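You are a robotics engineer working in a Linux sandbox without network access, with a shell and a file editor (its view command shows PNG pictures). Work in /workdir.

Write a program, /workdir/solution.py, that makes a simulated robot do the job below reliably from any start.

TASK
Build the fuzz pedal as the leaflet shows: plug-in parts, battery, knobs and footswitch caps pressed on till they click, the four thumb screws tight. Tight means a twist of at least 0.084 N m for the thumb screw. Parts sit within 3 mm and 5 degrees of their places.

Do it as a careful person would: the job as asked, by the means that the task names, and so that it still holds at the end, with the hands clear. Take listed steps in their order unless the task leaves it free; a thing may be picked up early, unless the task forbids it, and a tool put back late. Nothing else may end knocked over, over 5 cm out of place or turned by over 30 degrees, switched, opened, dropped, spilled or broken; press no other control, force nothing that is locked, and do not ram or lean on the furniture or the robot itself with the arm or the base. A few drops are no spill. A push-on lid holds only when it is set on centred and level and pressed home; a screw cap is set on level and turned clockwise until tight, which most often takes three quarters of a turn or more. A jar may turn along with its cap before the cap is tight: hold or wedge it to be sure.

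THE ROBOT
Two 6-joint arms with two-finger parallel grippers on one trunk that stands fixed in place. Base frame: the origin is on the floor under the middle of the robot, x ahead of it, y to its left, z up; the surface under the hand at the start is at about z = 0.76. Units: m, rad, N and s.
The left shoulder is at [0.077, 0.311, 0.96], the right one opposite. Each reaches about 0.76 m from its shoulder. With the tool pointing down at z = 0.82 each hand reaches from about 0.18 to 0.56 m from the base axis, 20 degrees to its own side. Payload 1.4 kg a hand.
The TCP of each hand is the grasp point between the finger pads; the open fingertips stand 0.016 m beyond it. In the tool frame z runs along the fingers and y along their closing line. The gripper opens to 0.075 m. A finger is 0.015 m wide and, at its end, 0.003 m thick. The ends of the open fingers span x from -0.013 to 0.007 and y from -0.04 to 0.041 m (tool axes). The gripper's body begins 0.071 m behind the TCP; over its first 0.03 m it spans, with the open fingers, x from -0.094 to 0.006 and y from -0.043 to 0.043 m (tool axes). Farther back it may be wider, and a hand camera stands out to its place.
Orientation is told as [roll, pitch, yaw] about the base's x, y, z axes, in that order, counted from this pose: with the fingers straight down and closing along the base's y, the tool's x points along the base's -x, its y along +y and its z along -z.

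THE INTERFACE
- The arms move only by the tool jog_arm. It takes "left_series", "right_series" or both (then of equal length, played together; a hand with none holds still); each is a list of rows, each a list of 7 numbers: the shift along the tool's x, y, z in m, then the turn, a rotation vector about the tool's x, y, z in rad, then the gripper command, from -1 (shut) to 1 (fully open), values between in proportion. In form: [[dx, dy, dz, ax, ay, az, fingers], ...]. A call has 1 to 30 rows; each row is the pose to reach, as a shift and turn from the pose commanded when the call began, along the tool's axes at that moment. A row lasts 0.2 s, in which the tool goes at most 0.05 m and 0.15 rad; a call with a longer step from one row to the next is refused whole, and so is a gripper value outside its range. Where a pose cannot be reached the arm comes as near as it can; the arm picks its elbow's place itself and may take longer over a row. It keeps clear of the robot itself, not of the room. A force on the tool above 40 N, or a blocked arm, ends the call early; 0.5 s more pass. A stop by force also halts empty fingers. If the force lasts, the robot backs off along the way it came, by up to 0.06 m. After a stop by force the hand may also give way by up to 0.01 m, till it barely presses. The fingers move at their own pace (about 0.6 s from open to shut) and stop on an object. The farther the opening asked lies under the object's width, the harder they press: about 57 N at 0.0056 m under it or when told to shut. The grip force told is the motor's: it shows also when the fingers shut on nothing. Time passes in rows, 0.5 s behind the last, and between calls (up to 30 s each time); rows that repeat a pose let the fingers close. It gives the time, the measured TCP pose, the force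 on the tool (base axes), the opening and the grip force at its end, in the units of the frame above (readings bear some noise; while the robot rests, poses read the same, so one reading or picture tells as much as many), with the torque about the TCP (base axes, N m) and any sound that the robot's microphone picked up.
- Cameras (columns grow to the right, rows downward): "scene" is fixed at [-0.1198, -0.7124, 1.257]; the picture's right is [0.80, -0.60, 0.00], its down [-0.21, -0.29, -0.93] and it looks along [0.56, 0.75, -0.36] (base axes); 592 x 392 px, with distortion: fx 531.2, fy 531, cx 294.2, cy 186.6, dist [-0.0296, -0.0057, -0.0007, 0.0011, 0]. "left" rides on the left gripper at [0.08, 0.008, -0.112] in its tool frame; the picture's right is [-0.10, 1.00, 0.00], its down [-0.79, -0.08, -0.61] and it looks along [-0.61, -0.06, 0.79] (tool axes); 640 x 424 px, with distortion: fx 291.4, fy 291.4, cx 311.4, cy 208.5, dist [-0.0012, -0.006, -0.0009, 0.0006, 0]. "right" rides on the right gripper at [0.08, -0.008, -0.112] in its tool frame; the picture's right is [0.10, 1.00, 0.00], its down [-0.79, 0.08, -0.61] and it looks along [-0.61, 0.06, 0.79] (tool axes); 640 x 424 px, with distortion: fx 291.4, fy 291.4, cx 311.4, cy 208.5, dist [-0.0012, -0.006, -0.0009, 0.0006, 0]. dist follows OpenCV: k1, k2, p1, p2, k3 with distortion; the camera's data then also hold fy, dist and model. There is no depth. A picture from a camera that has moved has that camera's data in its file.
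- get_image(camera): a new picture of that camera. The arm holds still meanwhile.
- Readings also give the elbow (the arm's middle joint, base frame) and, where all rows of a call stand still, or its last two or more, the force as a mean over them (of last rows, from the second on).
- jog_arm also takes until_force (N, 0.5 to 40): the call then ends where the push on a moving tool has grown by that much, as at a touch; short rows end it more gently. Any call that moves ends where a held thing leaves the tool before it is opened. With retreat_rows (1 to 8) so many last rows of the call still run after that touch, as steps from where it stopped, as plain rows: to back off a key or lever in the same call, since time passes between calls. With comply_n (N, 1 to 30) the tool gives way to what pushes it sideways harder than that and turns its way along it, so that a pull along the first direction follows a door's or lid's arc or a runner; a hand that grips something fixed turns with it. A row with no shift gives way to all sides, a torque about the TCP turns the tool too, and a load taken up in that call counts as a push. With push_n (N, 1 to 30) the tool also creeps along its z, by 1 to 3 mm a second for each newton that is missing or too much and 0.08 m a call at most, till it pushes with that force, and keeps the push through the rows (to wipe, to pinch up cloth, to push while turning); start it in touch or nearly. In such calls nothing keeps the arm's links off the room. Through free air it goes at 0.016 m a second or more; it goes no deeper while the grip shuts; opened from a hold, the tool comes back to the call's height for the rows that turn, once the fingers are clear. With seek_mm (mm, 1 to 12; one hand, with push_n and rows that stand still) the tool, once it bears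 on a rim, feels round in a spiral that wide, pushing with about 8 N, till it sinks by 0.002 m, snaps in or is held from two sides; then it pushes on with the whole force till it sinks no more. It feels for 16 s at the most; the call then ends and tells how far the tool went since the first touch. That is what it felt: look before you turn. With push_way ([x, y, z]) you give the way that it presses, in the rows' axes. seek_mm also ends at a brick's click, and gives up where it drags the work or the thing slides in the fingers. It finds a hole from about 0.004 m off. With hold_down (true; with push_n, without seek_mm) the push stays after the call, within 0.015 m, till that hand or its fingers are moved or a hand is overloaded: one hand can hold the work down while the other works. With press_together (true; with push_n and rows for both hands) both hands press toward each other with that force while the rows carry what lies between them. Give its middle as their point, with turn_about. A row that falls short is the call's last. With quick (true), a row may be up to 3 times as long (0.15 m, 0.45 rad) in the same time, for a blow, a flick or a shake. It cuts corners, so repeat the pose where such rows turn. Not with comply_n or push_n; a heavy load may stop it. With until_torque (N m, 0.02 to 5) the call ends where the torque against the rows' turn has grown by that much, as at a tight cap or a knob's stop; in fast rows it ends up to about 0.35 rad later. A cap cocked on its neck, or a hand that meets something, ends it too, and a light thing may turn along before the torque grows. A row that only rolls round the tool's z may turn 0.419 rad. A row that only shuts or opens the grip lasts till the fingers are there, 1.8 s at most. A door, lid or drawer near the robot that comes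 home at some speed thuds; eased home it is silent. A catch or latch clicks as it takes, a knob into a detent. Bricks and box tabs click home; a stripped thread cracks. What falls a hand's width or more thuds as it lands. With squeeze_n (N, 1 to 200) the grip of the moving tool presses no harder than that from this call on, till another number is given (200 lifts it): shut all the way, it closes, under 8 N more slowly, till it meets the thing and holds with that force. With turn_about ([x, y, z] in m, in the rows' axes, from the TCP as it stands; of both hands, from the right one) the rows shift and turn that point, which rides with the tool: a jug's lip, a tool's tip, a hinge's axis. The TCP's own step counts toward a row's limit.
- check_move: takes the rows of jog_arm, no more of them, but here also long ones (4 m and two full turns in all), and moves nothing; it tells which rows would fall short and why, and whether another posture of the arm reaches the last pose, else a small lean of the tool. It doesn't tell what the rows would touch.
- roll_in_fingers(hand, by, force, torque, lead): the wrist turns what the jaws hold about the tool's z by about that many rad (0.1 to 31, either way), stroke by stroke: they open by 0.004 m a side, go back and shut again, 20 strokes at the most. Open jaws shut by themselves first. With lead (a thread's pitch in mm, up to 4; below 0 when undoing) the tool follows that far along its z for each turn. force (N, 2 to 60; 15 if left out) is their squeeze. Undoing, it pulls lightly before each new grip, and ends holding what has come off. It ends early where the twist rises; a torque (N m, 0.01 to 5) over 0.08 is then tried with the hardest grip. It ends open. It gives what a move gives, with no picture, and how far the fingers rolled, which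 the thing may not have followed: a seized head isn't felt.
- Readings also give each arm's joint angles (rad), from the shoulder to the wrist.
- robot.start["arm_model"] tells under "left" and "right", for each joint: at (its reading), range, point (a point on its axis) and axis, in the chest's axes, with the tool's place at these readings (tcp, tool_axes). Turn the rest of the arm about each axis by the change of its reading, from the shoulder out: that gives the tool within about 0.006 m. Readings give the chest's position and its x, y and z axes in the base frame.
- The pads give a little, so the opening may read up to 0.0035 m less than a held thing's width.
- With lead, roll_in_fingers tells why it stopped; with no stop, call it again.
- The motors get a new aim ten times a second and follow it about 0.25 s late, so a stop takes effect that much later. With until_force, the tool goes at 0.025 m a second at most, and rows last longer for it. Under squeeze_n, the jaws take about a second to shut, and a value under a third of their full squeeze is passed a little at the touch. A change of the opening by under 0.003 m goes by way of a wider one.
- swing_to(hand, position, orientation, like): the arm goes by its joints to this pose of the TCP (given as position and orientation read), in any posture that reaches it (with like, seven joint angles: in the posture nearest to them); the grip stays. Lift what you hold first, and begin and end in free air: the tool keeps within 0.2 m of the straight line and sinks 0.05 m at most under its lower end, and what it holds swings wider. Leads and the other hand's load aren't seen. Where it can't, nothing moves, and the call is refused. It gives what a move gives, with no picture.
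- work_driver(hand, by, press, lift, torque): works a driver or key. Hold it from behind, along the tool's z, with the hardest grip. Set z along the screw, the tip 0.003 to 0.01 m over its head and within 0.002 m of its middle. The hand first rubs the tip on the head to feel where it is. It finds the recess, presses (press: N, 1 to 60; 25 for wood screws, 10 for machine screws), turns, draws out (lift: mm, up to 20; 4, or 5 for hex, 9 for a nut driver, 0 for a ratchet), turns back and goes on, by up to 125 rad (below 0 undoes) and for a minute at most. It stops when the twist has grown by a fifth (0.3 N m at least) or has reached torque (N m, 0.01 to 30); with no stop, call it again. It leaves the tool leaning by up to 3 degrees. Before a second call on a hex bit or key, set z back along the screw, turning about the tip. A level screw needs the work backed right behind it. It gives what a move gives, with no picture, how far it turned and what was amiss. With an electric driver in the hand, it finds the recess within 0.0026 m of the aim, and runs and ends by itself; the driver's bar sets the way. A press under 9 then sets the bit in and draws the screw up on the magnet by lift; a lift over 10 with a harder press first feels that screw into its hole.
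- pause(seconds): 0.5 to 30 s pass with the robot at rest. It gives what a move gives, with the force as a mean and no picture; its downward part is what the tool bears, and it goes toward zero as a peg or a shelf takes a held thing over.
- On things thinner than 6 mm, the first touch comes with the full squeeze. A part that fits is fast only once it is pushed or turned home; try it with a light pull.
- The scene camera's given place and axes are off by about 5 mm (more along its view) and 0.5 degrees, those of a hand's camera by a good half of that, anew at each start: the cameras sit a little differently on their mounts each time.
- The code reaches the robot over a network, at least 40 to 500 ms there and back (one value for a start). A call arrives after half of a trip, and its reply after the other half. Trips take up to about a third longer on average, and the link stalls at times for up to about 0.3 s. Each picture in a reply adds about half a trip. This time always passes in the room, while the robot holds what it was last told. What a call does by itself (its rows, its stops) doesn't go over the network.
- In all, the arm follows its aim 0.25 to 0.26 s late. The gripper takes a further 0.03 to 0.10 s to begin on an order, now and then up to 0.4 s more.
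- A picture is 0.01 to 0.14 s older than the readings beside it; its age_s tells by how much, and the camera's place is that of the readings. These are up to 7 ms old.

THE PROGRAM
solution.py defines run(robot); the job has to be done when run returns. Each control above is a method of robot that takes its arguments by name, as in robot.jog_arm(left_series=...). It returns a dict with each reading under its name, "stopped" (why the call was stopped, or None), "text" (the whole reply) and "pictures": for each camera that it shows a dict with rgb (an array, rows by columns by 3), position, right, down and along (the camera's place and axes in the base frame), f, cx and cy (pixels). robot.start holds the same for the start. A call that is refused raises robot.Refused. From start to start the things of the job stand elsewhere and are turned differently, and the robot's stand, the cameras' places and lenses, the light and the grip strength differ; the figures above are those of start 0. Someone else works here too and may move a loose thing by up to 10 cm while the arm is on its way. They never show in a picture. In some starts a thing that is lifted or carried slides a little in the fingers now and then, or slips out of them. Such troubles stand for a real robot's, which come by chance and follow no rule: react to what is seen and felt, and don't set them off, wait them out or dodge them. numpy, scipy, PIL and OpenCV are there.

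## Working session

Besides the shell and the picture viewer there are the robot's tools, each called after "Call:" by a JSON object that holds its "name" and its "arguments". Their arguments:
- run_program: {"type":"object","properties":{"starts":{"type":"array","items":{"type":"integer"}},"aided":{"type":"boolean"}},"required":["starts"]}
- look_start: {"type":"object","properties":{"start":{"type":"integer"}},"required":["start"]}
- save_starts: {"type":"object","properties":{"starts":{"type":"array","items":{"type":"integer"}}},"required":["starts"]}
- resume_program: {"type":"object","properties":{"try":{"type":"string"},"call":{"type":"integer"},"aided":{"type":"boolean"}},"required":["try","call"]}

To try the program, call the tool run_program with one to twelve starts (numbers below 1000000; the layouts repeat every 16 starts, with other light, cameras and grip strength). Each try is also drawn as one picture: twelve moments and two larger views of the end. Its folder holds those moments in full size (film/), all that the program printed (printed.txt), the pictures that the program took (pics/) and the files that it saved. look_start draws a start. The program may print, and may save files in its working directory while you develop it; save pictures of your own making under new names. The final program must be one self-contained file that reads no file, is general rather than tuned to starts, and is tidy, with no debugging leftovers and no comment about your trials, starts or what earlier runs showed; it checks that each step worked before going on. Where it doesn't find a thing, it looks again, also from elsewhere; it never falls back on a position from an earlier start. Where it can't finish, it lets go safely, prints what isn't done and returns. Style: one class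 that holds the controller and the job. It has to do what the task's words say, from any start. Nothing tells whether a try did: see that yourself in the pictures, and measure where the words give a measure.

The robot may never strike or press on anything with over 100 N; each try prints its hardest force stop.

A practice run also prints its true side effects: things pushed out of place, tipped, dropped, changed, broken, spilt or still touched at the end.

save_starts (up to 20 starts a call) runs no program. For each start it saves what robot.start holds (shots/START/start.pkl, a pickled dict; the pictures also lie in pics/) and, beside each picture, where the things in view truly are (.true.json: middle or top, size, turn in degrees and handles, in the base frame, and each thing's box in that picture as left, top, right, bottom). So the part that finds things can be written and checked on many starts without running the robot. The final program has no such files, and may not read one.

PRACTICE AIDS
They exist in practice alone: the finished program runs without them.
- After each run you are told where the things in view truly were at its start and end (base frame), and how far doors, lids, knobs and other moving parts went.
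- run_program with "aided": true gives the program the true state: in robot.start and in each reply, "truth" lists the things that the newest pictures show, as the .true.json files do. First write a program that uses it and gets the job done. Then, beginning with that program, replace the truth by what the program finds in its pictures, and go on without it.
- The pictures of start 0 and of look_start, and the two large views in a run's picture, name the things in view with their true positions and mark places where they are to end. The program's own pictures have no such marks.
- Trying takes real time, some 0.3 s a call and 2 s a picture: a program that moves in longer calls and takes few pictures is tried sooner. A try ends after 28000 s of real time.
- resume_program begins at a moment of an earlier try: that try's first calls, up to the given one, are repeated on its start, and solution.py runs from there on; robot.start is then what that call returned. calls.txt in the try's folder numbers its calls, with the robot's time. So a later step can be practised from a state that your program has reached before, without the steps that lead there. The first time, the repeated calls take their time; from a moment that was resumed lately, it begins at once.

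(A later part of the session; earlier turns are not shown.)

```bash
cd /workdir; cut -c1-190 runs/020_start2/log.txt | awk 'NR<50 || /SEE|turn/'
```

```text
 235 outline panel True [365.77 -82.02 800.37] yaw 0.6 tilt 0.3
 240 tour panel s0.68 n291 u3.2 ; panel s0.62 n239 u6.8 [365.62 -81.97 799.26] yaw 0.7 tilt 0.6
 246 cand screw 33 s0.62 c0.69 [467.9 -292.1 785.2] t3 [33, 32, 32]
 246 plan screw direct contact [0.0 0.0 16.2] w 12.6 lean 3 1
 254 gripped 11.2 pre: screw s0.74 n41 u2.3 calls 8
 256 lifted 11.2 screw unseen [0.5 -0.0 28.8]
 258  aim panel s0.65 n190 u4.2 screw unseen [-2.2 0.4 19.8][-0.1 0.6 -0.1]
 261  lined 3 [0.1 -0.3 13.6][-0.2 0.5 -4.1]
 262  aim panel s0.65 n204 u3.8 screw unseen [0.4 -0.6 13.7][-0.2 0.6 -4.2]
 269  lined 7 [0.1 -0.0 12.0][-0.8 0.9 -8.2]
 271 ENTERED screw
 272   push 4 [0.1 -0.5 2.2][-0.2 0.0 -0.2] [-0.9 -0.1 0.4]
 273   push 1 [-0.1 -0.6 2.2][-0.3 0.1 -0.2] [-0.3 0.1 -0.1]
 274 first off [0.2 0.5 -0.2] tilt 0.1 lag [-8.4 -15.2 9.6 -7.4 -1.3 11.0] F [1.7 1.3 -1.1] T [ 0.01  0.06 -0.01] w 11.2 59.2  
 276  back off [-0.1 0.4 1.0] tilt 0.3 lag [7.0 -12.4 7.3 -6.9 -1.0 -6.0] F [2.4 1.4 -0.8] T [-0.03  0.01 -0.07] w 24.2 0.1  
 277 0 SEE panel s0.67 n189 u4.1 screw s0.58 n39 u1.6 [-0.7 0.9 3.4][0.5 4.2 -47.7] pedal moved [-0.9 0.1 -0.2] 1.0
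 279  shut off [-1.4 -1.5 -0.7] tilt 0.8 lag [-0.4 10.0 -3.3 -4.8 4.2 -1.8] F [0.0 0.0 0.0] T [ 0.03 -0.03  0.  ] w 11.6 19.7  
 280  turn 12 off [-0.7 0.9 1.2] tilt 0.3 lag [-8.3 -17.1 13.4 -15.2 -1.6 10.3] F [2.4 2.1 -0.3] T [-0.03  0.05  0.03] w 11.6 18.8  
 282  back off [0.8 0.3 1.4] tilt 0.3 lag [4.8 -12.4 8.3 -6.1 0.3 -8.9] F [1.8 2.3 -0.5] T [-0.01  0.03 -0.05] w 23.7 0.1  
 283 1 SEE panel s0.66 n176 u1.7 screw s0.62 n39 u2.4 [-0.3 0.4 3.2][1.0 3.7 -48.0] pedal moved [-0.8 0.3 0.1] 0.1
 286  shut off [0.7 0.5 3.6] tilt 0.3 lag [-0.3 -3.4 -2.6 -1.8 -0.2 -5.5] F [0.0 0.2 -0.2] T [-0.02  0.   -0.01] w 12.1 7.8  
 287  turn 12 off [0.5 -1.1 2.5] tilt 0.5 lag [-6.4 -5.1 8.3 -11.2 -3.4 11.3] F [2.7 1.0 0.0] T [-0.03  0.02  0.01] w 12.0 7.5  
 289  back off [-0.0 -0.2 0.2] tilt 0.3 lag [7.5 -9.4 1.9 0.3 -2.2 -8.3] F [2.0 1.6 -0.3] T [-0.04  0.   -0.04] w 24.0 0.1  
 290 2 SEE panel s0.64 n183 u2.2 screw s0.61 n39 u2.7 [-0.3 0.1 2.7][1.3 2.9 -48.2] pedal moved [0.2 -0.3 -0.0] -0.2
 291  shut off [-0.5 -0.4 -0.2] tilt 0.2 lag [7.5 -8.9 1.2 0.5 -2.2 -8.3] F [1.2 2.0 0.5] T [-0.01 -0.03 -0.05] w 11.7 20.3  
 292  turn 12 off [0.5 -0.9 0.8] tilt 0.2 lag [-5.0 -11.4 8.2 -7.7 0.3 8.7] F [1.6 1.5 -0.2] T [-0.03  0.03  0.02] w 11.7 20.2  
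 294  back off [-0.7 -0.0 0.9] tilt 0.3 lag [6.8 -10.8 7.3 -9.6 0.1 -8.7] F [1.5 1.9 -0.7] T [-0.04  0.01  0.  ] w 23.6 0.0  
 295 3 SEE panel s0.65 n182 u2.5 screw s0.67 n39 u1.9 [-0.3 0.1 2.8][0.9 3.7 -48.2] pedal moved [-0.5 -0.2 -0.1] 0.0
 296  shut off [-0.1 0.8 0.9] tilt 0.3 lag [5.5 -10.8 7.0 -7.5 0.1 -6.0] F [0.8 1.7 0.5] T [-0.04  0.03 -0.02] w 12.3 8.6  
 297  turn 12 off [0.3 -0.7 1.1] tilt 0.2 lag [-5.4 -13.9 12.5 -13.8 0.9 8.4] F [2.4 1.0 0.9] T [0.01 0.01 0.05] w 12.3 8.4  
 299  back off [-0.4 0.1 1.0] tilt 0.4 lag [5.8 -6.0 1.4 -1.7 -1.9 -6.8] F [3.9 2.4 -0.6] T [0.02 0.01 0.  ] w 24.3 0.0  
 300 4 SEE panel s0.68 n181 u3.6 screw s0.62 n39 u1.8 [-0.2 0.1 3.7][1.0 3.5 -48.2] pedal moved [-0.5 -0.2 -0.2] -0.4
 304  shut off [0.0 1.2 1.8] tilt 0.3 lag [2.0 -8.0 -1.6 -1.6 0.0 -2.5] F [0.1 -0.2 0.3] T [ 0.   -0.03 -0.03] w 11.7 21.6  
 305  turn 12 off [-0.2 -0.7 0.4] tilt 0.1 lag [-5.3 -9.6 4.6 -4.6 2.2 8.6] F [2.3 1.3 -0.7] T [0.   0.06 0.02] w 11.7 22.0  
 307  back off [-0.3 0.7 0.3] tilt 0.2 lag [4.8 -15.5 12.7 -10.9 -0.2 -13.6] F [2.7 1.9 -0.4] T [-0.02  0.01  0.01] w 23.6 0.1  
 308 5 SEE panel s0.66 n183 u3.4 screw s0.63 n39 u2.7 [-0.4 -0.2 3.8][1.8 3.4 -48.3] pedal moved [-0.5 0.0 -0.0] -0.3
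 309  shut off [-0.2 0.3 0.2] tilt 0.2 lag [2.4 -7.8 2.0 -1.5 -0.7 -3.3] F [1.7 1.5 -0.1] T [-0.02 -0.02  0.01] w 11.6 13.0  
 310  turn 12 off [0.3 -0.3 0.4] tilt 0.4 lag [-8.8 -13.9 11.8 -10.8 -3.0 8.4] F [2.2 2.0 0.3] T [-0.01  0.04  0.04] w 11.6 13.0  
 312  back off [0.2 -0.8 -0.3] tilt 0.2 lag [6.7 -14.9 8.0 -6.0 -5.5 -11.6] F [2.2 1.6 -0.9] T [-0.07  0.01 -0.01] w 23.8 0.1  
 313 6 SEE panel s0.67 n182 u3.4 screw s0.60 n39 u2.9 [-0.3 -0.1 5.0][1.5 3.6 -48.4] pedal moved [0.1 0.3 -0.2] -0.0
 315  shut off [-0.2 -0.2 -0.5] tilt 0.3 lag [-0.6 0.3 -5.3 4.7 -2.5 -4.2] F [-0.3 -1.0 0.7] T [-0.02 -0.01  0.01] w 11.8 12.5  
 316  turn 12 off [-0.2 0.0 -0.2] tilt 0.2 lag [-8.6 -12.2 6.1 -4.6 0.1 3.6] F [2.2 0.6 -0.7] T [0.03 0.06 0.01] w 11.8 12.8  
 318  back off [-0.5 0.8 0.3] tilt 0.2 lag [2.4 -10.4 5.3 -3.1 -2.6 -10.0] F [2.3 1.8 -0.7] T [ 0.04  0.01 -0.05] w 23.6 0.1  
 319 7 SEE panel s0.70 n186 u3.3 screw s0.61 n39 u1.2 [-0.4 -0.2 4.6][1.4 3.7 -48.5] pedal moved [-0.1 -0.1 0.0] 0.1
 321  shut off [-0.7 -0.3 0.2] tilt 0.1 lag [-7.1 -0.2 -1.9 -2.1 0.6 3.3] F [-0.8 -0.5 -0.6] T [ 0.   -0.05  0.05] w 11.8 12.4  
 322  turn 12 off [0.4 -0.3 0.2] tilt 0.1 lag [-6.7 -13.4 9.1 -7.6 -1.7 4.5] F [2.3 0.5 0.1] T [0.04 0.04 0.01] w 11.8 13.0  
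 324  back off [0.1 0.5 0.7] tilt 0.2 lag [5.2 -10.2 7.2 -4.7 -1.0 -9.2] F [1.9 1.3 -1.1] T [ 0.    0.   -0.02] w 23.8 0.0  
 325 8 SEE panel s0.70 n183 u4.0 screw s0.63 n39 u1.4 [-0.2 -0.1 4.2][1.6 3.3 -48.5] pedal moved [-0.0 0.2 -0.1] -0.1
 326  shut off [-0.0 0.1 0.7] tilt 0.2 lag [4.9 -9.4 5.1 -3.5 -0.7 -4.5] F [0.5 1.9 -0.3] T [ 0.    0.02 -0.03] w 12.1 13.1  
 327  turn 12 off [0.0 -0.9 -0.1] tilt 0.2 lag [-5.7 -10.8 4.2 -3.0 1.5 7.6] F [2.1 1.0 -0.2] T [-0.01  0.02  0.01] w 12.1 13.5  
 330 9 SEE panel s0.69 n184 u3.5 screw s0.64 n39 u1.4 [-0.3 -0.1 5.0][1.7 3.3 -48.5] pedal moved [-0.4 -0.1 -0.0] 0.0
 332  turn 12 off [0.0 -0.7 0.1] tilt 0.4 lag [-8.7 -10.5 5.8 -5.5 -3.1 4.9] F [1.8 1.2 -0.2] T [-0.06  0.03  0.03] w 11.5 12.3  
 335 10 SEE panel s0.70 n182 u3.0 screw s0.65 n39 u1.2 [-0.3 -0.2 4.8][1.9 3.1 -48.3] pedal moved [-0.0 -0.1 0.0] -0.0
 337  turn 12 off [0.5 -1.0 -0.2] tilt 0.3 lag [-6.2 -13.5 8.2 -5.8 -1.2 9.4] F [2.6 -0.4 -0.1] T [0.   0.03 0.05] w 11.8 13.1  
 340 11 SEE panel s0.70 n184 u3.3 screw s0.63 n39 u2.0 [-0.5 -0.3 5.5][1.9 2.9 -48.6] pedal moved [-0.2 -0.2 0.0] 0.3
 342  turn 12 off [-0.2 -0.9 -0.1] tilt 0.3 lag [-7.7 -11.7 5.8 -6.2 -1.9 3.0] F [2.6 1.3 0.3] T [0.   0.   0.05] w 11.5 22.0  
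 345 12 SEE panel s0.70 n180 u3.6 screw s0.67 n39 u2.3 [-0.4 -0.4 4.6][2.4 2.9 -48.5] pedal moved [-0.1 -0.3 0.0] 0.0
 347  turn 12 off [0.2 -0.7 -0.3] tilt 0.4 lag [-8.6 -14.3 9.1 -7.7 -3.1 7.3] F [3.2 1.2 -0.7] T [-0.01  0.03  0.04] w 12.1 8.1  
 350 13 SEE panel s0.71 n177 u2.9 screw s0.67 n39 u1.2 [-0.5 -0.4 5.2][2.3 2.9 -48.8] pedal moved [0.2 0.0 -0.0] -0.0
 352  turn 12 off [-0.1 -1.1 -0.0] tilt 0.3 lag [-6.4 -11.0 5.2 -5.7 -0.8 4.5] F [2.7 0.6 0.0] T [-0.02  0.02  0.09] w 11.8 19.8  
 355 14 SEE panel s0.71 n179 u3.0 screw s0.64 n39 u1.5 [-0.4 -0.4 4.3][2.6 2.7 -48.8] pedal moved [-0.3 0.5 0.0] -0.1
 358  turn 12 off [0.6 -1.3 -0.0] tilt 0.4 lag [-6.1 -10.8 5.7 -3.5 -2.7 9.7] F [2.3 2.2 -0.7] T [-0.02  0.    0.06] w 11.4 12.8  
 361 15 SEE panel s0.69 n184 u2.5 screw s0.57 n39 u2.3 [-0.6 -0.5 5.6][2.5 3.0 -48.8] pedal moved [0.2 -0.4 0.0] 0.1
 363  turn 12 off [0.2 -1.0 0.5] tilt 0.1 lag [-5.2 -10.7 6.8 -6.6 -2.6 9.6] F [1.8 0.8 0.9] T [-0.04  0.    0.02] w 12.3 7.4  
 366 16 SEE panel s0.70 n183 u2.7 screw s0.67 n39 u2.4 [-0.4 -0.5 4.4][2.7 3.1 -48.8] pedal moved [0.1 0.3 0.0] 0.1
 368  turn 12 off [0.1 -0.9 -0.1] tilt 0.3 lag [-7.0 -12.6 7.0 -6.0 -0.8 7.9] F [2.4 1.4 -0.6] T [0.01 0.04 0.02] w 12.2 12.4  
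 371 17 SEE panel s0.69 n180 u2.7 screw s0.63 n39 u1.8 [-0.4 -0.6 5.1][2.5 3.6 -48.7] pedal moved [-0.0 -0.1 -0.1] -0.1
 375  turn 12 off [0.3 -2.0 -0.3] tilt 0.3 lag [-3.6 -13.4 7.4 -6.3 -1.0 11.6] F [1.6 1.4 -1.5] T [-0.02 -0.01  0.08] w 12.1 13.8  
 378 18 SEE panel s0.70 n184 u2.5 screw s0.67 n39 u1.6 [-0.4 -0.7 4.4][2.6 3.5 -48.9] pedal moved [0.0 -0.1 0.1] -0.0
 381  turn 12 off [-0.2 -1.1 -0.2] tilt 0.3 lag [-6.9 -11.8 5.3 -5.1 -0.9 6.2] F [2.3 0.8 -1.6] T [0.   0.03 0.01] w 11.9 16.9  
 384 19 SEE panel s0.71 n182 u2.6 screw s0.61 n39 u1.7 [-0.6 -0.7 5.2][2.4 3.5 -49.1] pedal moved [-0.2 0.0 0.0] -0.0
 386  turn 12 off [0.6 -1.6 -0.3] tilt 0.3 lag [-4.7 -13.4 7.7 -5.5 -1.8 8.6] F [2.7 1.6 1.1] T [0.   0.   0.06] w 11.8 7.7  
 389 20 SEE panel s0.71 n180 u2.4 screw s0.66 n39 u0.3 [-0.6 -0.7 5.1][2.4 3.5 -49.0] pedal moved [0.1 -0.2 -0.0] 0.1
 391  turn 12 off [0.5 -1.3 0.4] tilt 0.3 lag [-4.8 -10.0 5.8 -4.6 0.1 6.5] F [2.0 1.5 -0.9] T [-0.03  0.03  0.01] w 11.7 19.3  
 394 21 SEE panel s0.69 n186 u2.1 screw s0.59 n39 u1.8 [-0.4 -0.6 4.4][2.6 3.0 -48.8] pedal moved [0.3 0.3 -0.0] -0.0
 397  turn 12 off [-0.1 -0.7 0.1] tilt 0.3 lag [-7.2 -8.7 2.7 -1.3 0.3 6.0] F [2.2 1.6 -0.7] T [-0.01  0.01  0.03] w 11.7 12.5  
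 400 22 SEE panel s0.72 n180 u2.4 screw s0.66 n39 u1.7 [-0.5 -0.6 5.3][2.2 3.0 -48.9] pedal moved [-0.2 0.0 -0.0] -0.1
 402  turn 20 off [-1.0 -1.6 -0.2] tilt 0.3 lag [-6.3 15.5 -15.7 6.5 1.5 7.1] F [-2.8 -1.7 0.5] T [ 0.   -0.01  0.04] w 11.6 23.1  
 405 23 SEE panel s0.71 n180 u2.4 screw s0.69 n39 u1.5 [-0.5 -0.7 4.9][2.4 3.2 -49.1] pedal moved [-0.1 -0.1 0.1] -0.0
 407  turn 20 off [-0.8 -0.7 -0.0] tilt 0.3 lag [-7.0 13.4 -11.7 3.8 -0.8 6.4] F [-2.2 -0.9 0.8] T [ 0.   -0.02  0.01] w 11.7 16.1  
 410 24 SEE panel s0.73 n174 u3.6 screw s0.64 n39 u0.9 [-0.5 -0.8 4.6][2.5 3.3 -49.3] pedal moved [-0.4 -0.2 -0.0] -0.1
 413  turn 30 off [-0.2 -1.1 -0.4] tilt 0.2 lag [-5.7 13.9 -11.8 5.7 -0.5 12.8] F [-1.8 -0.2 1.0] T [-0.02 -0.03  0.04] w 11.7 26.0  
 416 25 SEE panel s0.71 n184 u1.9 screw s0.66 n39 u2.1 [-0.6 -0.8 4.2][2.8 2.8 -49.3] pedal moved [0.3 -0.4 0.0] 0.2
 419  turn 30 off [-0.9 -0.5 -0.7] tilt 0.4 lag [-9.0 12.3 -11.1 5.1 0.8 1.7] F [-3.8 -1.4 0.0] T [ 0.   -0.04 -0.01] w 12.0 25.6  
 422 26 SEE panel s0.73 n178 u1.7 screw s0.63 n39 u1.3 [-0.7 -0.8 5.0][2.6 2.8 -49.4] pedal moved [-0.2 -0.3 -0.0] 0.2
 424  turn 45 off [-1.0 -0.1 0.1] tilt 0.3 lag [-9.1 14.7 -10.4 2.6 3.8 6.6] F [-2.5 -0.6 0.4] T [ 0.04 -0.01  0.04] w 11.7 37.7  
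 427 27 SEE panel s0.73 n178 u2.1 screw s0.68 n39 u1.5 [-0.6 -0.9 4.3][2.8 2.9 -49.5] pedal moved [0.2 0.7 0.0] -0.3
 430  turn 45 off [-0.8 -0.7 -0.5] tilt 0.3 lag [-5.1 19.7 -19.4 13.4 8.3 12.4] F [-2.4 -1.3 -0.4] T [0.02 0.   0.04] w 11.6 38.3  
 433 28 SEE panel s0.72 n178 u2.0 screw s0.67 n39 u0.7 [-0.6 -0.9 4.4][2.8 3.1 -49.7] pedal moved [0.2 -0.2 -0.0] -0.0
 435  turn 60 off [-0.5 -0.4 -0.2] tilt 0.2 lag [-7.2 14.5 -10.9 5.7 -5.7 3.5] F [-2.5 -1.7 0.3] T [-0.01 -0.01  0.03] w 11.2 60.0  
 438 29 SEE panel s0.72 n180 u2.5 screw s0.60 n39 u2.0 [-0.5 -0.9 4.0][2.5 3.2 -49.6] pedal moved [-0.0 0.5 -0.1] -0.0
 440  turn 60 off [-0.5 -1.0 0.7] tilt 0.5 lag [-6.1 13.9 -6.5 -2.9 -1.0 9.7] F [-2.6 -1.8 1.1] T [-0.02 -0.03  0.02] w 11.1 60.1  
```

```bash
cd /workdir; tail -5 runs/020_start2/log.txt | cut -c1-200; ls runs/020_start2/ | tr '\n' ' '; python3 - <<'E'
import sys; sys.path.insert(0,'dev')
from runner import *
import glob
fs=sorted(glob.glob('runs/020_start2/p*scr.jpg'))
tile([cv2.imread(f) for f in [fs[0],fs[2],fs[8],fs[-1]]]+[cv2.resize(cv2.imread(f),None,fx=1.5,fy=1.5) for f in glob.glob('runs/020_start2/p*sits.jpg')],3,'v/s20a.png')
E
```

```text
 437  back off [-0.6 0.1 0.6] tilt 0.1 lag [4.3 -12.1 8.5 -9.8 -1.0 -9.3] F [1.8 1.1 -0.5] T [-0.02  0.01 -0.02] w 24.1 0.0  
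 438 29 SEE panel s0.72 n180 u2.5 screw s0.60 n39 u2.0 [-0.5 -0.9 4.0][2.5 3.2 -49.6] pedal moved [-0.0 0.5 -0.1] -0.0
 439  shut off [-0.3 -0.4 0.8] tilt 0.1 lag [4.3 -12.1 8.5 -10.4 -1.0 -5.7] F [1.5 1.1 0.0] T [-0.02  0.02 -0.05] w 11.1 60.3  
 440  turn 60 off [-0.5 -1.0 0.7] tilt 0.5 lag [-6.1 13.9 -6.5 -2.9 -1.0 9.7] F [-2.6 -1.8 1.1] T [-0.02 -0.03  0.02] w 11.1 60.1  
 448 sits False [-0.6 -0.4 2.7][2.7 2.3 -49.7] screw s0.74 n39 u2.1 ; screw s0.68 n39 u2.9
calls.pkl calls.txt film film.png log.txt p0240tour.jpg p0246insp.jpg p0256lift.jpg p0258aim.jpg p0262aim.jpg p0277scr.jpg p0283scr.jpg p0290scr.jpg p0295scr.jpg p0300scr.jpg p0308scr.jpg p0313scr.jpg p0319scr.jpg p0325scr.jpg p0330scr.jpg p0335scr.jpg p0340scr.jpg p0345scr.jpg p0350scr.jpg p0355scr.jpg p0361scr.jpg p0366scr.jpg p0371scr.jpg p0378scr.jpg p0384scr.jpg p0389scr.jpg p0394scr.jpg p0400scr.jpg p0405scr.jpg p0410scr.jpg p0416scr.jpg p0422scr.jpg p0427scr.jpg p0433scr.jpg p0438scr.jpg p0448sits.jpg pics printed.txt solution.py 
```

View /workdir/v/s20a.png

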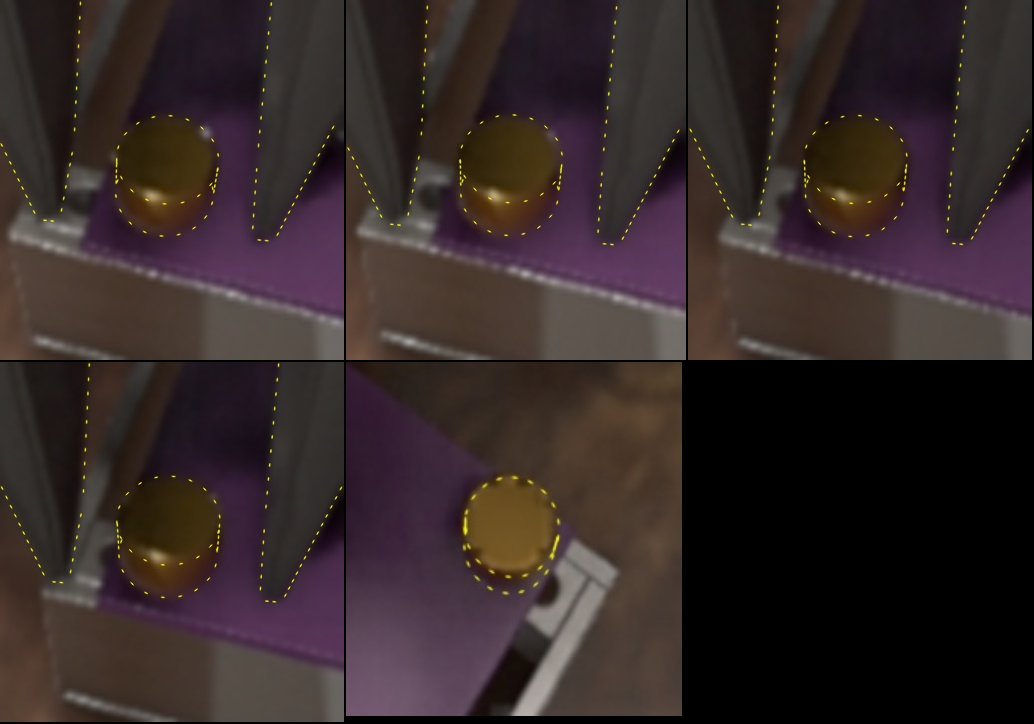

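```bash
cd /workdir; cut -c1-170 runs/019_start7/log.txt | sed -n '10,80p'; ls runs/019_start7/*.pkl runs/019_start5/*.pkl | tr '\n' ' '; grep -h outline runs/019_start{0,3,9,10,5}/log.txt | cut -c1-100 | grep tray
```

```text
  18 outline enclosure True [562.53 -19.51 760.13] yaw 0.2 tilt 0.0
  23 tour enclosure s0.64 n356 u1.7 ; enclosure s0.62 n381 u3.3 [562.36 -19.63 758.96] yaw 0.3 tilt 0.1
  23 plan enclosure direct contact [-25.1 71.0 30.0] w 3.0 lean 22 23
  33 gripped 2.7 pre: enclosure s0.69 n426 u1.8 calls 10
  42 outline enclosure True [357.67  22.53 760.3 ] yaw 0.1 tilt 0.0
  47 tour enclosure s0.70 n316 u3.4 ; enclosure s0.57 n368 u3.7 [358.91  21.1  759.61] yaw 0.2 tilt 0.1
  47 CK prepared
  47 ===== board 0 cpu 29
  49 plan board direct contact [22.3 0.0 8.5] w 11.4 lean 38 37
  60 gripped 10.7 pre: board s0.61 n500 u2.0 calls 11
  62 lifted 10.7 board s0.60 n463 u0.8 [25.9 0.1 4.2]
  64  aim enclosure s0.58 n273 u2.9 board s0.61 n463 u0.4 [-4.3 1.2 15.5][0.6 0.7 -0.0]
  68  lined 4 [0.2 0.1 12.3][0.1 -0.3 -0.2]
  69  aim enclosure s0.55 n264 u2.1 board s0.59 n463 u0.3 [0.1 0.2 12.2][0.2 -0.4 -0.1]
  75  lined 6 [0.2 -0.3 9.3][0.1 -0.2 -0.0]
  76   down [1.1 -1.3 8.9][-0.1 -0.4 -0.0] [-0.2 0.6 4.7]
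  77   push 3 [0.6 -1.0 8.7][-0.1 -0.2 -0.0] [-0.3 0.1 1.9]
  78   push 1 [0.9 -1.3 8.9][-0.1 -0.3 -0.1] [-0.6 0.5 0.1]
  79   down [0.3 -0.6 13.0][0.0 -0.1 -0.1] [-0.1 -0.9 -2.9]
  80  aim enclosure s0.53 n267 u2.1 board s0.60 n463 u0.3 [0.3 -0.8 13.2][0.0 -0.1 0.0]
  83  lined 3 [0.2 -0.1 9.5][-0.2 -0.2 -0.2]
  84   down [0.2 -0.1 8.6][-0.2 -0.2 -0.2] [-2.2 1.3 4.8]
  85   push 3 [0.1 -0.1 8.6][-0.2 -0.2 -0.2] [-0.1 -0.9 1.9]
  86   push 1 [0.2 0.0 8.6][-0.1 -0.2 -0.2] [-1.1 1.1 2.1]
  87   down [0.2 0.0 12.9][-0.2 -0.3 -0.2] [0.5 -0.7 -2.2]
  88  aim enclosure s0.53 n270 u1.6 board s0.60 n463 u0.2 [0.3 -0.2 13.1][-0.2 -0.2 -0.2]
  94  lined 6 [0.7 -0.3 9.3][-0.1 -0.2 -0.1]
  95   down [0.9 -0.4 8.8][-0.1 -0.2 -0.1] [-2.9 1.8 4.3]
  96   push 3 [1.1 -0.3 8.9][-0.1 -0.3 -0.1] [0.5 -0.6 1.7]
  97   push 1 [1.1 -0.6 9.2][-0.2 -0.3 -0.1] [1.5 -1.6 1.4]
  98   down [0.5 0.4 13.3][0.1 -0.1 -0.0] [1.8 0.7 -2.6]
  99  aim enclosure s0.57 n263 u4.2 board s0.60 n463 u0.2 [0.7 0.3 13.4][0.0 -0.0 0.0]
 106  lined 7 [-0.6 0.9 10.3][0.2 0.4 0.2]
 107   down [1.6 -1.0 9.1][-0.3 -0.5 -0.1] [0.1 -0.4 5.8]
 108   push 3 [1.1 -0.7 9.0][-0.2 -0.4 -0.2] [1.2 -0.8 2.5]
 109   push 1 [1.2 -0.7 9.0][-0.2 -0.4 -0.1] [-0.5 0.5 -0.4]
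 110   down [0.8 -0.3 12.3][-0.0 -0.2 -0.1] [-0.7 0.3 -2.5]
 111  aim enclosure s0.57 n266 u2.7 board s0.58 n463 u0.4 [0.8 -0.5 12.4][0.0 -0.0 -0.1]
 118  lined 7 [0.0 -1.0 9.0][0.0 0.2 0.2]
 119 ENTERED board
 120   down [-0.2 -0.6 0.3][-0.1 0.0 -0.0] [-1.0 0.0 4.0]
 129 sits True [0.0 -0.4 -0.1][0.2 -0.1 -0.1] board s0.65 n451 u1.4 ; board s0.55 n389 u2.9
 129 CK board
 133 outline panel True [ 594.31 -198.76  791.53] yaw 3.4 tilt 0.0
 147 outline panel tray False 
 147 outline panel tray False 
 147 outline panel tray False 
 147 outline panel tray False 
 147 outline panel tray False 
 147 outline panel tray False 
 147 outline panel tray False 
 147 SETBACK the panel tray is not to be seen
 147 CK setback
runs/019_start5/calls.pkl runs/019_start5/ck127.pkl runs/019_start5/ck163.pkl runs/019_start5/ck222.pkl runs/019_start5/ck274.pkl runs/019_start5/ck325.pkl runs/019_start5/ck373.pkl runs/019_start5/ck416.pkl runs/019_start5/ck45.pkl runs/019_start5/ck532.pkl runs/019_start5/ck568.pkl runs/019_start5/ck611.pkl runs/019_start5/ck646.pkl runs/019_start5/ck83.pkl runs/019_start7/calls.pkl runs/019_start7/ck129.pkl runs/019_start7/ck147.pkl runs/019_start7/ck47.pkl   16 outline parts tray True [561.76 187.64 785.44] yaw 0.4 tilt 0.0
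  16 outline parts tray True [564.29 182.26 786.11] yaw 0.2 tilt 0.0
  16 outline parts tray True [564.87 180.76 785.62] yaw 0.2 tilt 0.0
  16 outline parts tray True [569.68 180.4  785.81] yaw 0.1 tilt 0.0
  16 outline parts tray True [552.61 184.44 786.  ] yaw 0.5 tilt 0.0
 101 outline panel tray False 
 101 outline panel tray True [ 540.87 -208.64  786.46] yaw 0.6 tilt 0.0
```

```bash
cd /workdir; python3 dev/build.py >/dev/null 2>&1; cat dev/build.py; cat > dev/t18.py <<'E'
from runner import *
b=thaw('/workdir/runs/019_start7/ck147.pkl'); h=b.right
import prog
m0=prog.match; L=[]
def m(*a): 
    f=m0(*a); L.append(f); return f
prog.match=m
middle=h.plate.pose[:2,3]-(0.05,0); ims=[]
for v in b.views[-7:]:
    L.clear(); ok=b.find_outline(h.tray,v,middle,(0.06,0.06),np.arange(-15,16,3)*DEG)
    f=max(L,key=lambda f:f.merit); print(ok,f.count,round(f.support,2),round(f.merit),ps(f.pose))
    ims.append(overlay(b,v,[h.plate],1,extra=[(h.tray.shape,f.pose)])); h.tray.pose=None
tile(ims[:4],2,'/workdir/v/t18a.png')
E
cd dev; python3 t18.py
```

```text
import glob,os,sys,types
ORDER=['a_geom','b_sight','c_const','c_kit','d_belief','e_find','f_move','g_handle','h_job']
def text(): return ''.join(open(f'/workdir/src/{n}.py').read() for n in ORDER if os.path.exists(f'/workdir/src/{n}.py'))
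def load():
    m=types.ModuleType('prog'); sys.modules['prog']=m
    for_tb=f'/tmp/prog_{os.getpid()}.py'; t=text(); open(for_tb,'w').write(t)
    exec(compile(t,for_tb,'exec'),m.__dict__); return m
if __name__=='__main__': open('/workdir/solution.py','w').write(text())
False 238 0.31 38 [ 550.93 -226.23  758.02] yaw 0.5 tilt 0.4
False 258 0.51 62 [ 543.25 -205.31  783.42] yaw 1.7 tilt 0.3
False 220 0.39 38 [ 546.64 -205.6   783.95] yaw 1.9 tilt 1.4
False 129 0.46 31 [ 547.18 -204.64  782.75] yaw 1.7 tilt 0.6
False 256 0.21 46 [ 550.35 -204.74  779.78] yaw 1.8 tilt 1.0
False 194 0.52 49 [ 545.23 -205.23  780.25] yaw 2.1 tilt 1.2
False 259 0.27 23 [ 548.78 -233.3   762.08] yaw -6.1 tilt 0.7
```

View /workdir/v/t18a.png

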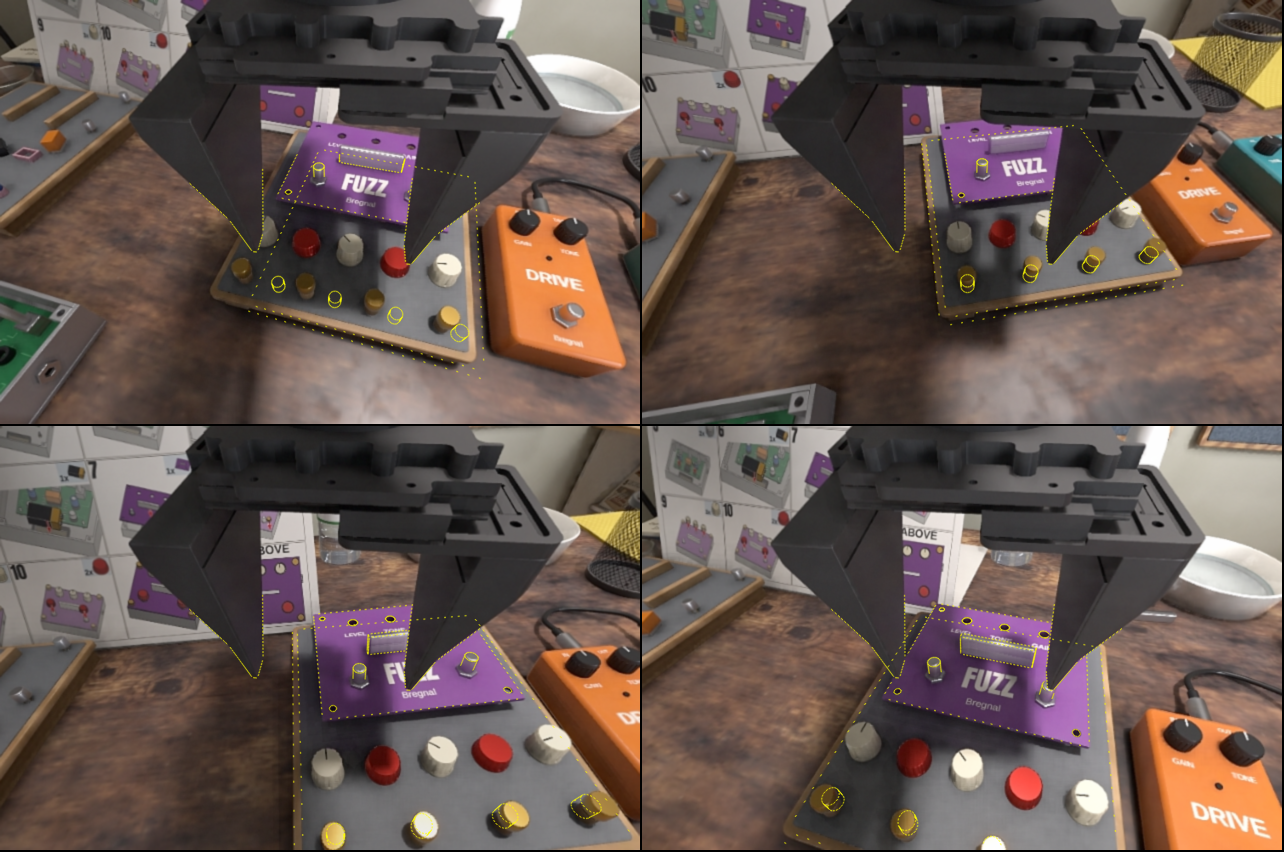

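```bash
cd /workdir; cat dev/ed.py; cp -r src src_bak_020; python3 - <<'E'
import sys; sys.path.insert(0,'dev')
s=open('src/e_find.py').read()
a=s.index('    def find_outline'); z=s.index('    def read_pointer')
s=s[:a]+'''    def find_outline(self, thing, views, middle, half, yaws):
        """Finds one of the large things, which all lie about level, by its outline."""
        level = frame((*middle, self.table.pose[2, 3] + DECKS[thing.name]))
        rows = self.dependence(views[-1], level[:3, 3]) - self.dependence(self.table, level[:3, 3])
        spreads = np.sqrt(np.diag(rows @ self.covariance @ rows.T))
        plate = thing.shape.colours[0] is not None
        askew = 0.05 if not plate else 0.2 if thing.pose is None else 4
        rough = len(views) == 1 and (plate or spreads[2] > 4 * MM)
        xs, ys = (np.arange(-each, each + MM, (5 if len(views) == 1 else 3) * MM) for each in half)
        zs = (-0.025, 0, 0.025) if rough else (0,) if len(views) == 1 else np.linspace(-2, 2, 7) * spreads[2]
        steps = np.array([(x, y, z, 0, 0, 0) for x in xs for y in ys for z in zs])
        picture = self.free_tints(views[-1], thing) if plate else None
        rated = []
        for yaw in yaws:
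            pose, scores = level @ frame(rotation=about_z(yaw)), np.zeros(len(steps))
            for view in views:
                marks = seen_marks(view, thing.shape, pose, [], bold=True, margin=-200)
                if len(marks.index):
                    scores += edge_agreement(marks, pose[:3, 3], steps, 6 if rough else 3).sum(1)
                    for share, worth in ((0.85, 1), (1.2, -1)) * plate:
                        pixels = project(view, apply(pose, thing.shape.points[marks.index[::3]] * share) + steps[:, None, :3])
                        scores += sample(picture.any_tint, pixels).sum(1) * worth * 2
            rated += [(scores[index], nudged(pose, steps[index])) for index in np.argsort(-scores)[:2]]
        covariance = doubt(4, spreads[2] / MM * 0.7 + 0.7 + 6 * plate, spreads[3:5].max() / DEG + 0.2 + askew + plate, 3.5)
        fits = [match([(view, self.blockers(view, thing, pose[:3, 3])) for view in views], thing.shape, pose, covariance)
                for _, pose in sorted(rated, key=lambda pair: -pair[0])[:10 if plate else 5]]
        fit = max(fits, key=lambda each: each.merit)
        if fit.count < 60 or fit.support < least_support(thing) + (-0.06 if plate else 0.03):
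            return False
        self.put(thing, self.table, frame((*fit.pose[:2, 3], level[2, 3]), about_z(yaw_of(fit.pose))),
                 doubt(100, 15 if plate else 0.3, askew, 20))
        if thing.name not in LANDMARKS:
            fit.information, fit.pull = fit.information / 20, fit.pull / 20
        self.take_in(views[-1], thing, fit)
        return True

'''+s[z:]
open('src/e_find.py','w').write(s)
s=open('src/h_job.py').read()
s=s.replace('''            view, = self.tour(hand, [self.raised(hand, frame((max(x - 0.13, 0.3), y, 0.955), TOOL_DOWN))])
            if self.find_outline(plate, view,''','''            views = self.tour(hand, [self.raised(hand, frame((max(x - 0.13, 0.3), y, 0.955), TOOL_DOWN))])
            if self.find_outline(plate, views,''').replace('''            view, = self.tour(hand, [self.viewpoint(hand, np.array([*near''','''            views = self.tour(hand, [self.viewpoint(hand, np.array([*near''').replace('find_outline(self.pedal, view,','find_outline(self.pedal, views,')
s=s.replace('''        self.tour(hand, [self.viewpoint(hand, middle + (x, y, 0), bearing * DEG, distance) for x, y, bearing, distance in TRAY_VIEWS])
        if not any(self.find_outline(tray, view, middle[:2], (0.06, 0.06), np.arange(-15, 16, 3) * DEG) for view in self.views[-len(TRAY_VIEWS):]):
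''','''        views = self.tour(hand, [self.viewpoint(hand, middle + (x, y, 0), bearing * DEG, distance) for x, y, bearing, distance in TRAY_VIEWS])
        if not self.find_outline(tray, views, middle[:2], (0.05, 0.05), np.arange(-12, 13, 2) * DEG):
''').replace("self.candidates(thing, self.views[-len(TRAY_VIEWS):], tray","self.candidates(thing, views, tray")
open('src/h_job.py','w').write(s)
E
cat > dev/t18.py <<'E'
from runner import *
b=thaw('/workdir/runs/019_start7/ck147.pkl'); h=b.right
import prog
m0=prog.match; L=[]
def m(*a): 
    f=m0(*a); L.append(f); return f
prog.match=m
middle=h.plate.pose[:2,3]-(0.05,0); ims=[]; t=time.time()
ok=b.find_outline(h.tray,b.views[-7:],middle,(0.05,0.05),np.arange(-12,13,2)*DEG)
for f in L: print(ok,f.count,round(f.support,2),round(f.merit),ps(f.pose))
print(time.time()-t,ps(h.plate.pose))
f=max(L,key=lambda f:f.merit); h.tray.pose=f.pose; h.tray.parent=b.table
tile([overlay(b,v,[h.tray],2,box='auto') for v in b.views[-7:][:2]+b.views[-3:-1]],2,'/workdir/v/t18b.png')
E
cd dev; python3 t18.py
```

```text
def sub(p,*pairs):
    p=p if '/' in p else '/workdir/src/'+p+'.py'; s=open(p).read()
    for a,b in zip(pairs[::2],pairs[1::2]):
        assert s.count(a)==1,(s.count(a),a); s=s.replace(a,b)
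    open(p,'w').write(s)
def cut(p,start,end,new):
    p=p if '/' in p else '/workdir/src/'+p+'.py'; s=open(p).read()
    assert s.count(start)==1,(s.count(start),start); i=s.index(start); j=s.index(end,i+1) if end else len(s)
    open(p,'w').write(s[:i]+new+s[j:])
False 1464 0.45 283 [ 543.63 -205.46  782.45] yaw 1.7 tilt 0.5
False 1477 0.39 255 [ 545.73 -205.43  782.71] yaw 1.8 tilt 0.8
False 1464 0.45 282 [ 543.63 -205.47  782.45] yaw 1.8 tilt 0.5
False 1459 0.44 285 [ 543.34 -205.44  782.44] yaw 1.7 tilt 0.5
False 1466 0.45 281 [ 543.78 -205.48  782.57] yaw 1.8 tilt 0.6
5.36419153213501 [ 594.18 -203.86  797.37] yaw 1.7 tilt 0.1
```

View /workdir/v/t18b.png

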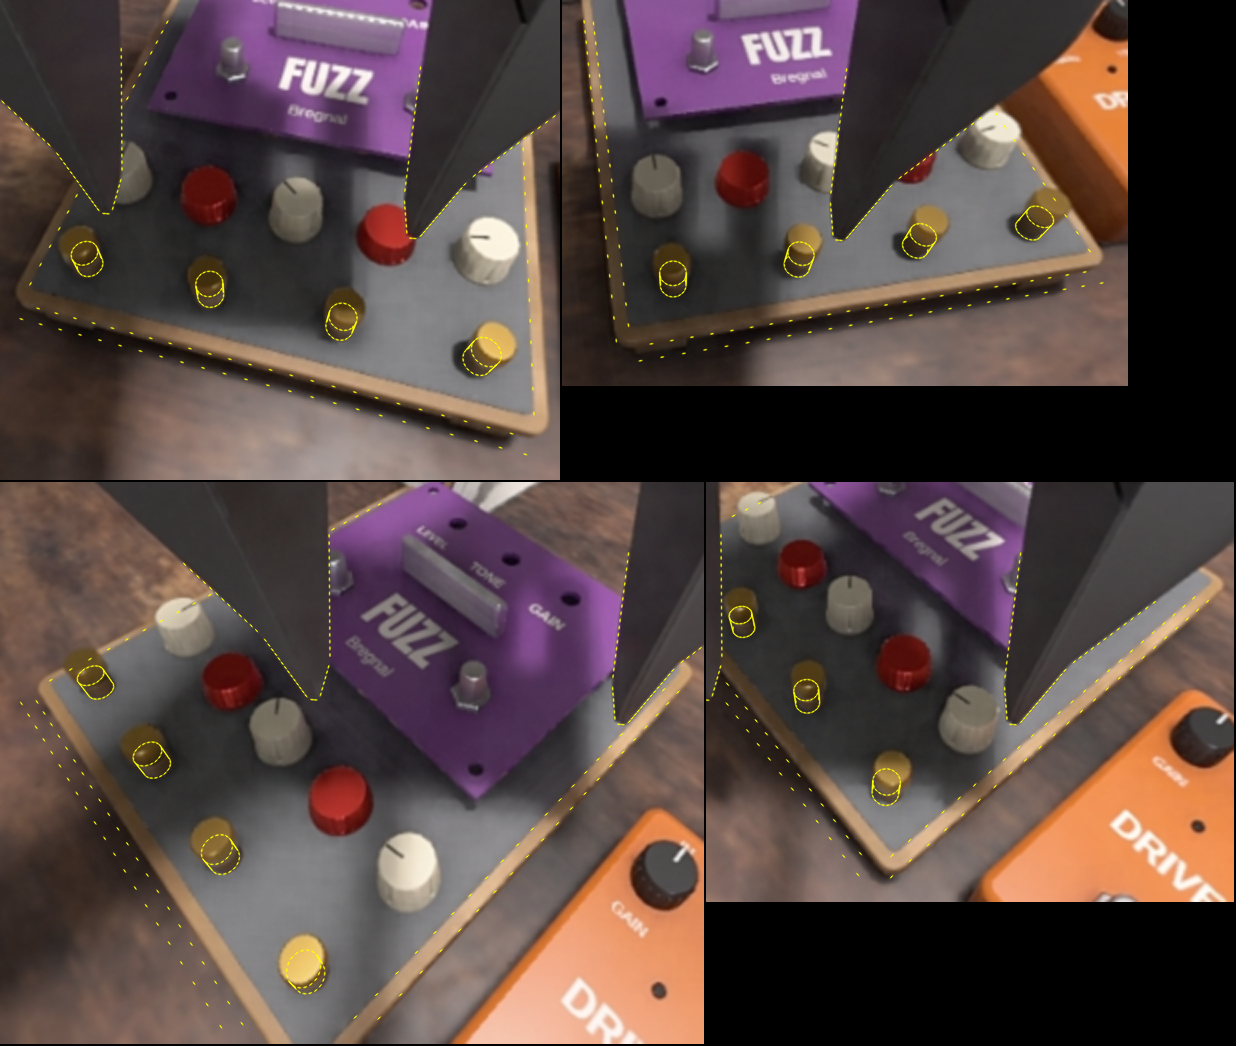

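```bash
cd /workdir/dev; cat >> t18.py <<'E'
xs,ys=np.meshgrid(np.arange(120,-120,-0.25)*MM,np.arange(110,-110,-0.25)*MM,indexing='ij')
pts=apply(f.pose,np.stack([xs,ys,0*xs],-1)); st=[]
for v in b.views[-7:]:
    px=project(v,pts); im=sample(v.rgb,px); ok=inside(v,px)&(sample(silhouette(v,v.gripper,v.pose@v.tool,3).astype(np.float32),px)<0.1)&(sample(silhouette(v,h.plate.shape,h.plate.pose,2).astype(np.float32),px)<0.1)
    st.append(np.where(ok[...,None],im,np.nan))
im=np.nan_to_num(np.nanmedian(st,0)); im=(255*(im[...,::-1]/255)**0.7).astype(np.uint8).copy()
for x in range(-110,111,10): cv2.line(im,(0,(120-x)*4),(25,(120-x)*4),(0,255,255)); cv2.putText(im,str(x),(26,(120-x)*4+4),0,0.4,(0,255,255))
for y in range(-100,101,10): cv2.line(im,((110-y)*4,940),((110-y)*4,960),(0,255,255)); cv2.putText(im,str(y),((110-y)*4-10,935),0,0.35,(0,255,255))
cv2.imwrite('/workdir/v/t18c.png',im); print(apply(inverse(f.pose),h.plate.pose[:3,3])*1000)
E
python3 t18.py 2>&1 | tail -1
```

```text
[50.81  0.18 15.11]
```

View /workdir/v/t18c.png

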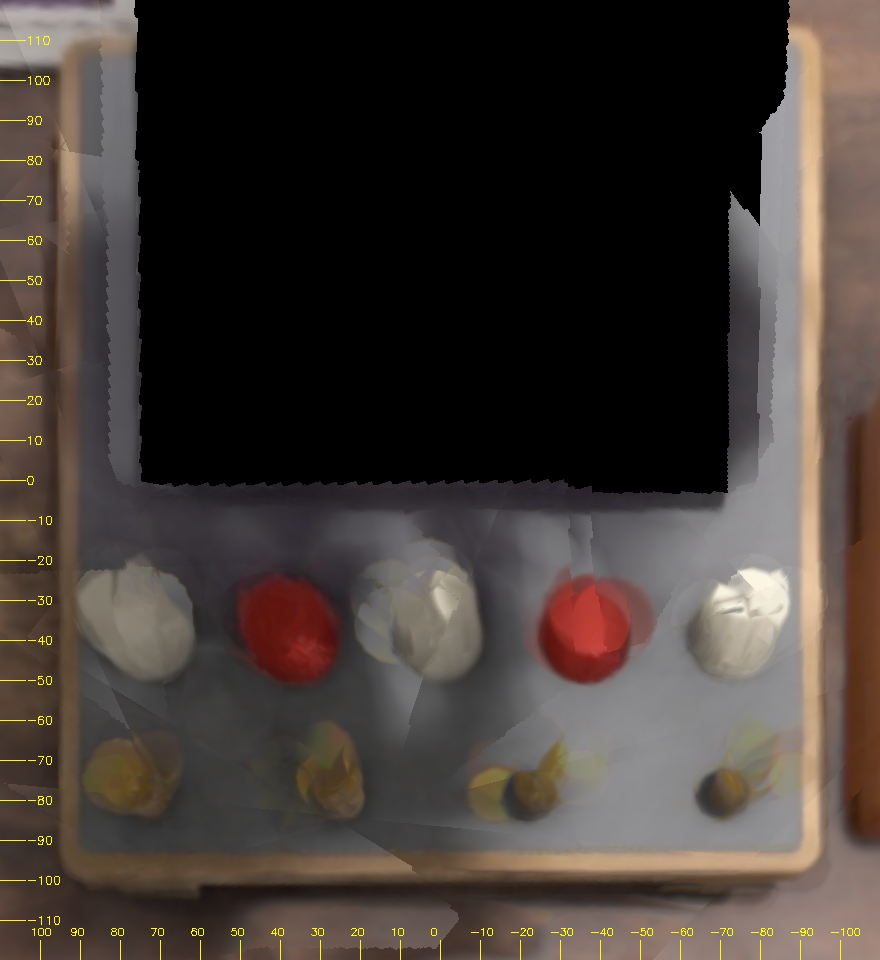

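```bash
cd /workdir/dev; python3 - <<'E'
from ed import *
sub('c_kit','cylinder(-79.5, y','cylinder(-86.3, y')
E
cat > t18.py <<'E'
from runner import *
import prog
m0=prog.match; L=[]
def m(*a): 
    f=m0(*a); L.append(f); return f
prog.match=m
b=thaw('/workdir/runs/019_start7/ck147.pkl'); h=b.right
middle=h.plate.pose[:2,3]-(0.05,0); ims=[]; t=time.time()
ok=b.find_outline(h.tray,b.views[-7:],middle,(0.05,0.05),np.arange(-12,13,2)*DEG)
for f in L: print(ok,f.count,round(f.support,2),round(f.merit),ps(f.pose))
print(time.time()-t,ps(h.plate.pose))
E
python3 t18.py; ls ../cache | head -50 | tr '\n' ' '; cat t9.py
```

```text
False 1467 0.47 325 [ 550.56 -205.23  782.18] yaw 1.9 tilt 0.4
False 1478 0.48 331 [ 550.56 -205.21  782.32] yaw 1.8 tilt 0.5
False 1473 0.48 330 [ 550.35 -205.22  782.38] yaw 1.8 tilt 0.5
False 1466 0.48 329 [ 550.46 -205.21  782.27] yaw 1.8 tilt 0.4
False 1478 0.48 331 [ 550.59 -205.22  782.39] yaw 1.8 tilt 0.6
3.2513983249664307 [ 594.18 -203.86  797.37] yaw 1.7 tilt 0.1
0left.pkl 0right.pkl 10left.pkl 10right.pkl 11left.pkl 11right.pkl 12left.pkl 12right.pkl 13left.pkl 13right.pkl 14left.pkl 14right.pkl 15left.pkl 15right.pkl 1left.pkl 1right.pkl 2left.pkl 2right.pkl 3left.pkl 3right.pkl 4left.pkl 4right.pkl 5left.pkl 5right.pkl 6left.pkl 6right.pkl 7left.pkl 7right.pkl 8left.pkl 8right.pkl 9left.pkl 9right.pkl from runner import *
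from truth import truth
KIT={'left':['battery','relay','capacitor','capacitor','chip','transistor','transistor'],'right':['cap','cap','knob','knob','knob','screw','screw','screw','screw']}
def aligned(b,S,side):
    T=truth(S); n='board' if side=='left' else 'panel'; t=[t for t in T if t['name']==n][0]; P=b.T[n].pose
    ref=frame((*t['centre'][:2],0.786),about_z((t['yaw']+90)*DEG)); mine=frame((*P[:2,3],b.T['parts tray' if side=='left' else 'panel tray'].pose[2,3] if b.T['parts tray' if side=='left' else 'panel tray'].pose is not None else P[2,3]-0.012),about_z(yaw_of(P)))
    A=mine@inverse(ref)
    return [dict(t,centre=apply(A,t['centre']),yaw=t['yaw']+90+yaw_of(A)/DEG) for t in T]
def centre(t,pose=None):
    p=apply(t.pose if pose is None else pose,t.shape.skin); return (p.min(0)+p.max(0))/2
def reshape(b):
    for t in b.things: t.shape=b.shapes[t.name]
    for v in b.views: v.gripper=gripper_shape(75.0)
    for h in b.hands: h.shape=gripper_shape(75.0)
def test(S,side,names=None,verbose=False):
    b=pickle.load(open(f'/workdir/cache/{S}{side}.pkl','rb')); b.shapes=make_shapes(); reshape(b); T=aligned(b,S,side); tray=b.T['parts tray' if side=='left' else 'panel tray']; out=[]; ims=[]
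    for n in KIT[side]:
        t=b.add(n); t0=time.time()
        if names and n not in names:
            continue
        c=b.candidates(t,b.views,tray.pose[:2,3],(0.115,0.105))
        if not c: out.append(f'{n} NONE'); continue
        f=c[0]; b.put(t,b.table,f.pose,f.doubt)
        u=min([u for u in T if u['name']==n],key=lambda u:np.linalg.norm(u['centre']-centre(t)),default=None)
        e=(centre(t)-u['centre'])*1000 if u else np.full(3,99)
        rival=next((g for g in c if np.linalg.norm(centre(t,g.pose)-centre(t))>0.012 and not any(x['name']==n and np.linalg.norm(x['centre']-centre(t,g.pose))<0.008 for x in T)),None)
        dt=tilt_of(f.pose)/DEG-(u['tilt'] if u else 0)
        dy=wrap(yaw_of(f.pose)/DEG-u['yaw'],360 if n=='battery' else 180) if u and n in('battery','relay','chip') and u['tilt']<30 else 0
        bad=np.linalg.norm(e)>2.5 or abs(dt)>10 or abs(dy)>6
        s=f"{n[:4]} m{f.merit:.0f} s{f.support*100:.0f} t{f.tinted*100:.0f} r{rival.merit if rival else 0:.0f}"+(f" BAD {e.round(0)} tilt {tilt_of(f.pose)/DEG:.0f}/{u['tilt'] if u else 0} dy {dy:.0f}" if bad else '')+(f' {time.time()-t0:.1f}s' if verbose else '')
        out.append(s)
        if bad or verbose:
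            v=sorted(b.views,key=lambda v:-len(seen_marks(v,t.shape,t.pose,b.blockers(v,t,t.pose[:3,3])).index)/np.linalg.norm(v.pose[:3,3]-t.pose[:3,3]))
            for vv in v[:2]:
                im=overlay(b,vv,[t],scale=4,box='auto',pad=10,gam=0.6); cv2.putText(im,f'{S}{n[:4]}',(2,12),0,0.5,(255,255,255)); ims.append(im)
    print(S,' | '.join(out),flush=True); return ims
if __name__=='__main__':
    side=sys.argv[1]; args=sys.argv[2:]; names=[a for a in args if a.isalpha() and a!='v']
    from multiprocessing import Pool
    Ss=[int(a) for a in args if a.isdigit()] or range(16)
    with Pool(2) as p: ims=sum(p.starmap(test,[(S,side,names,'v' in args) for S in Ss],1),[])
    if ims: tile(ims[:48],8)
```

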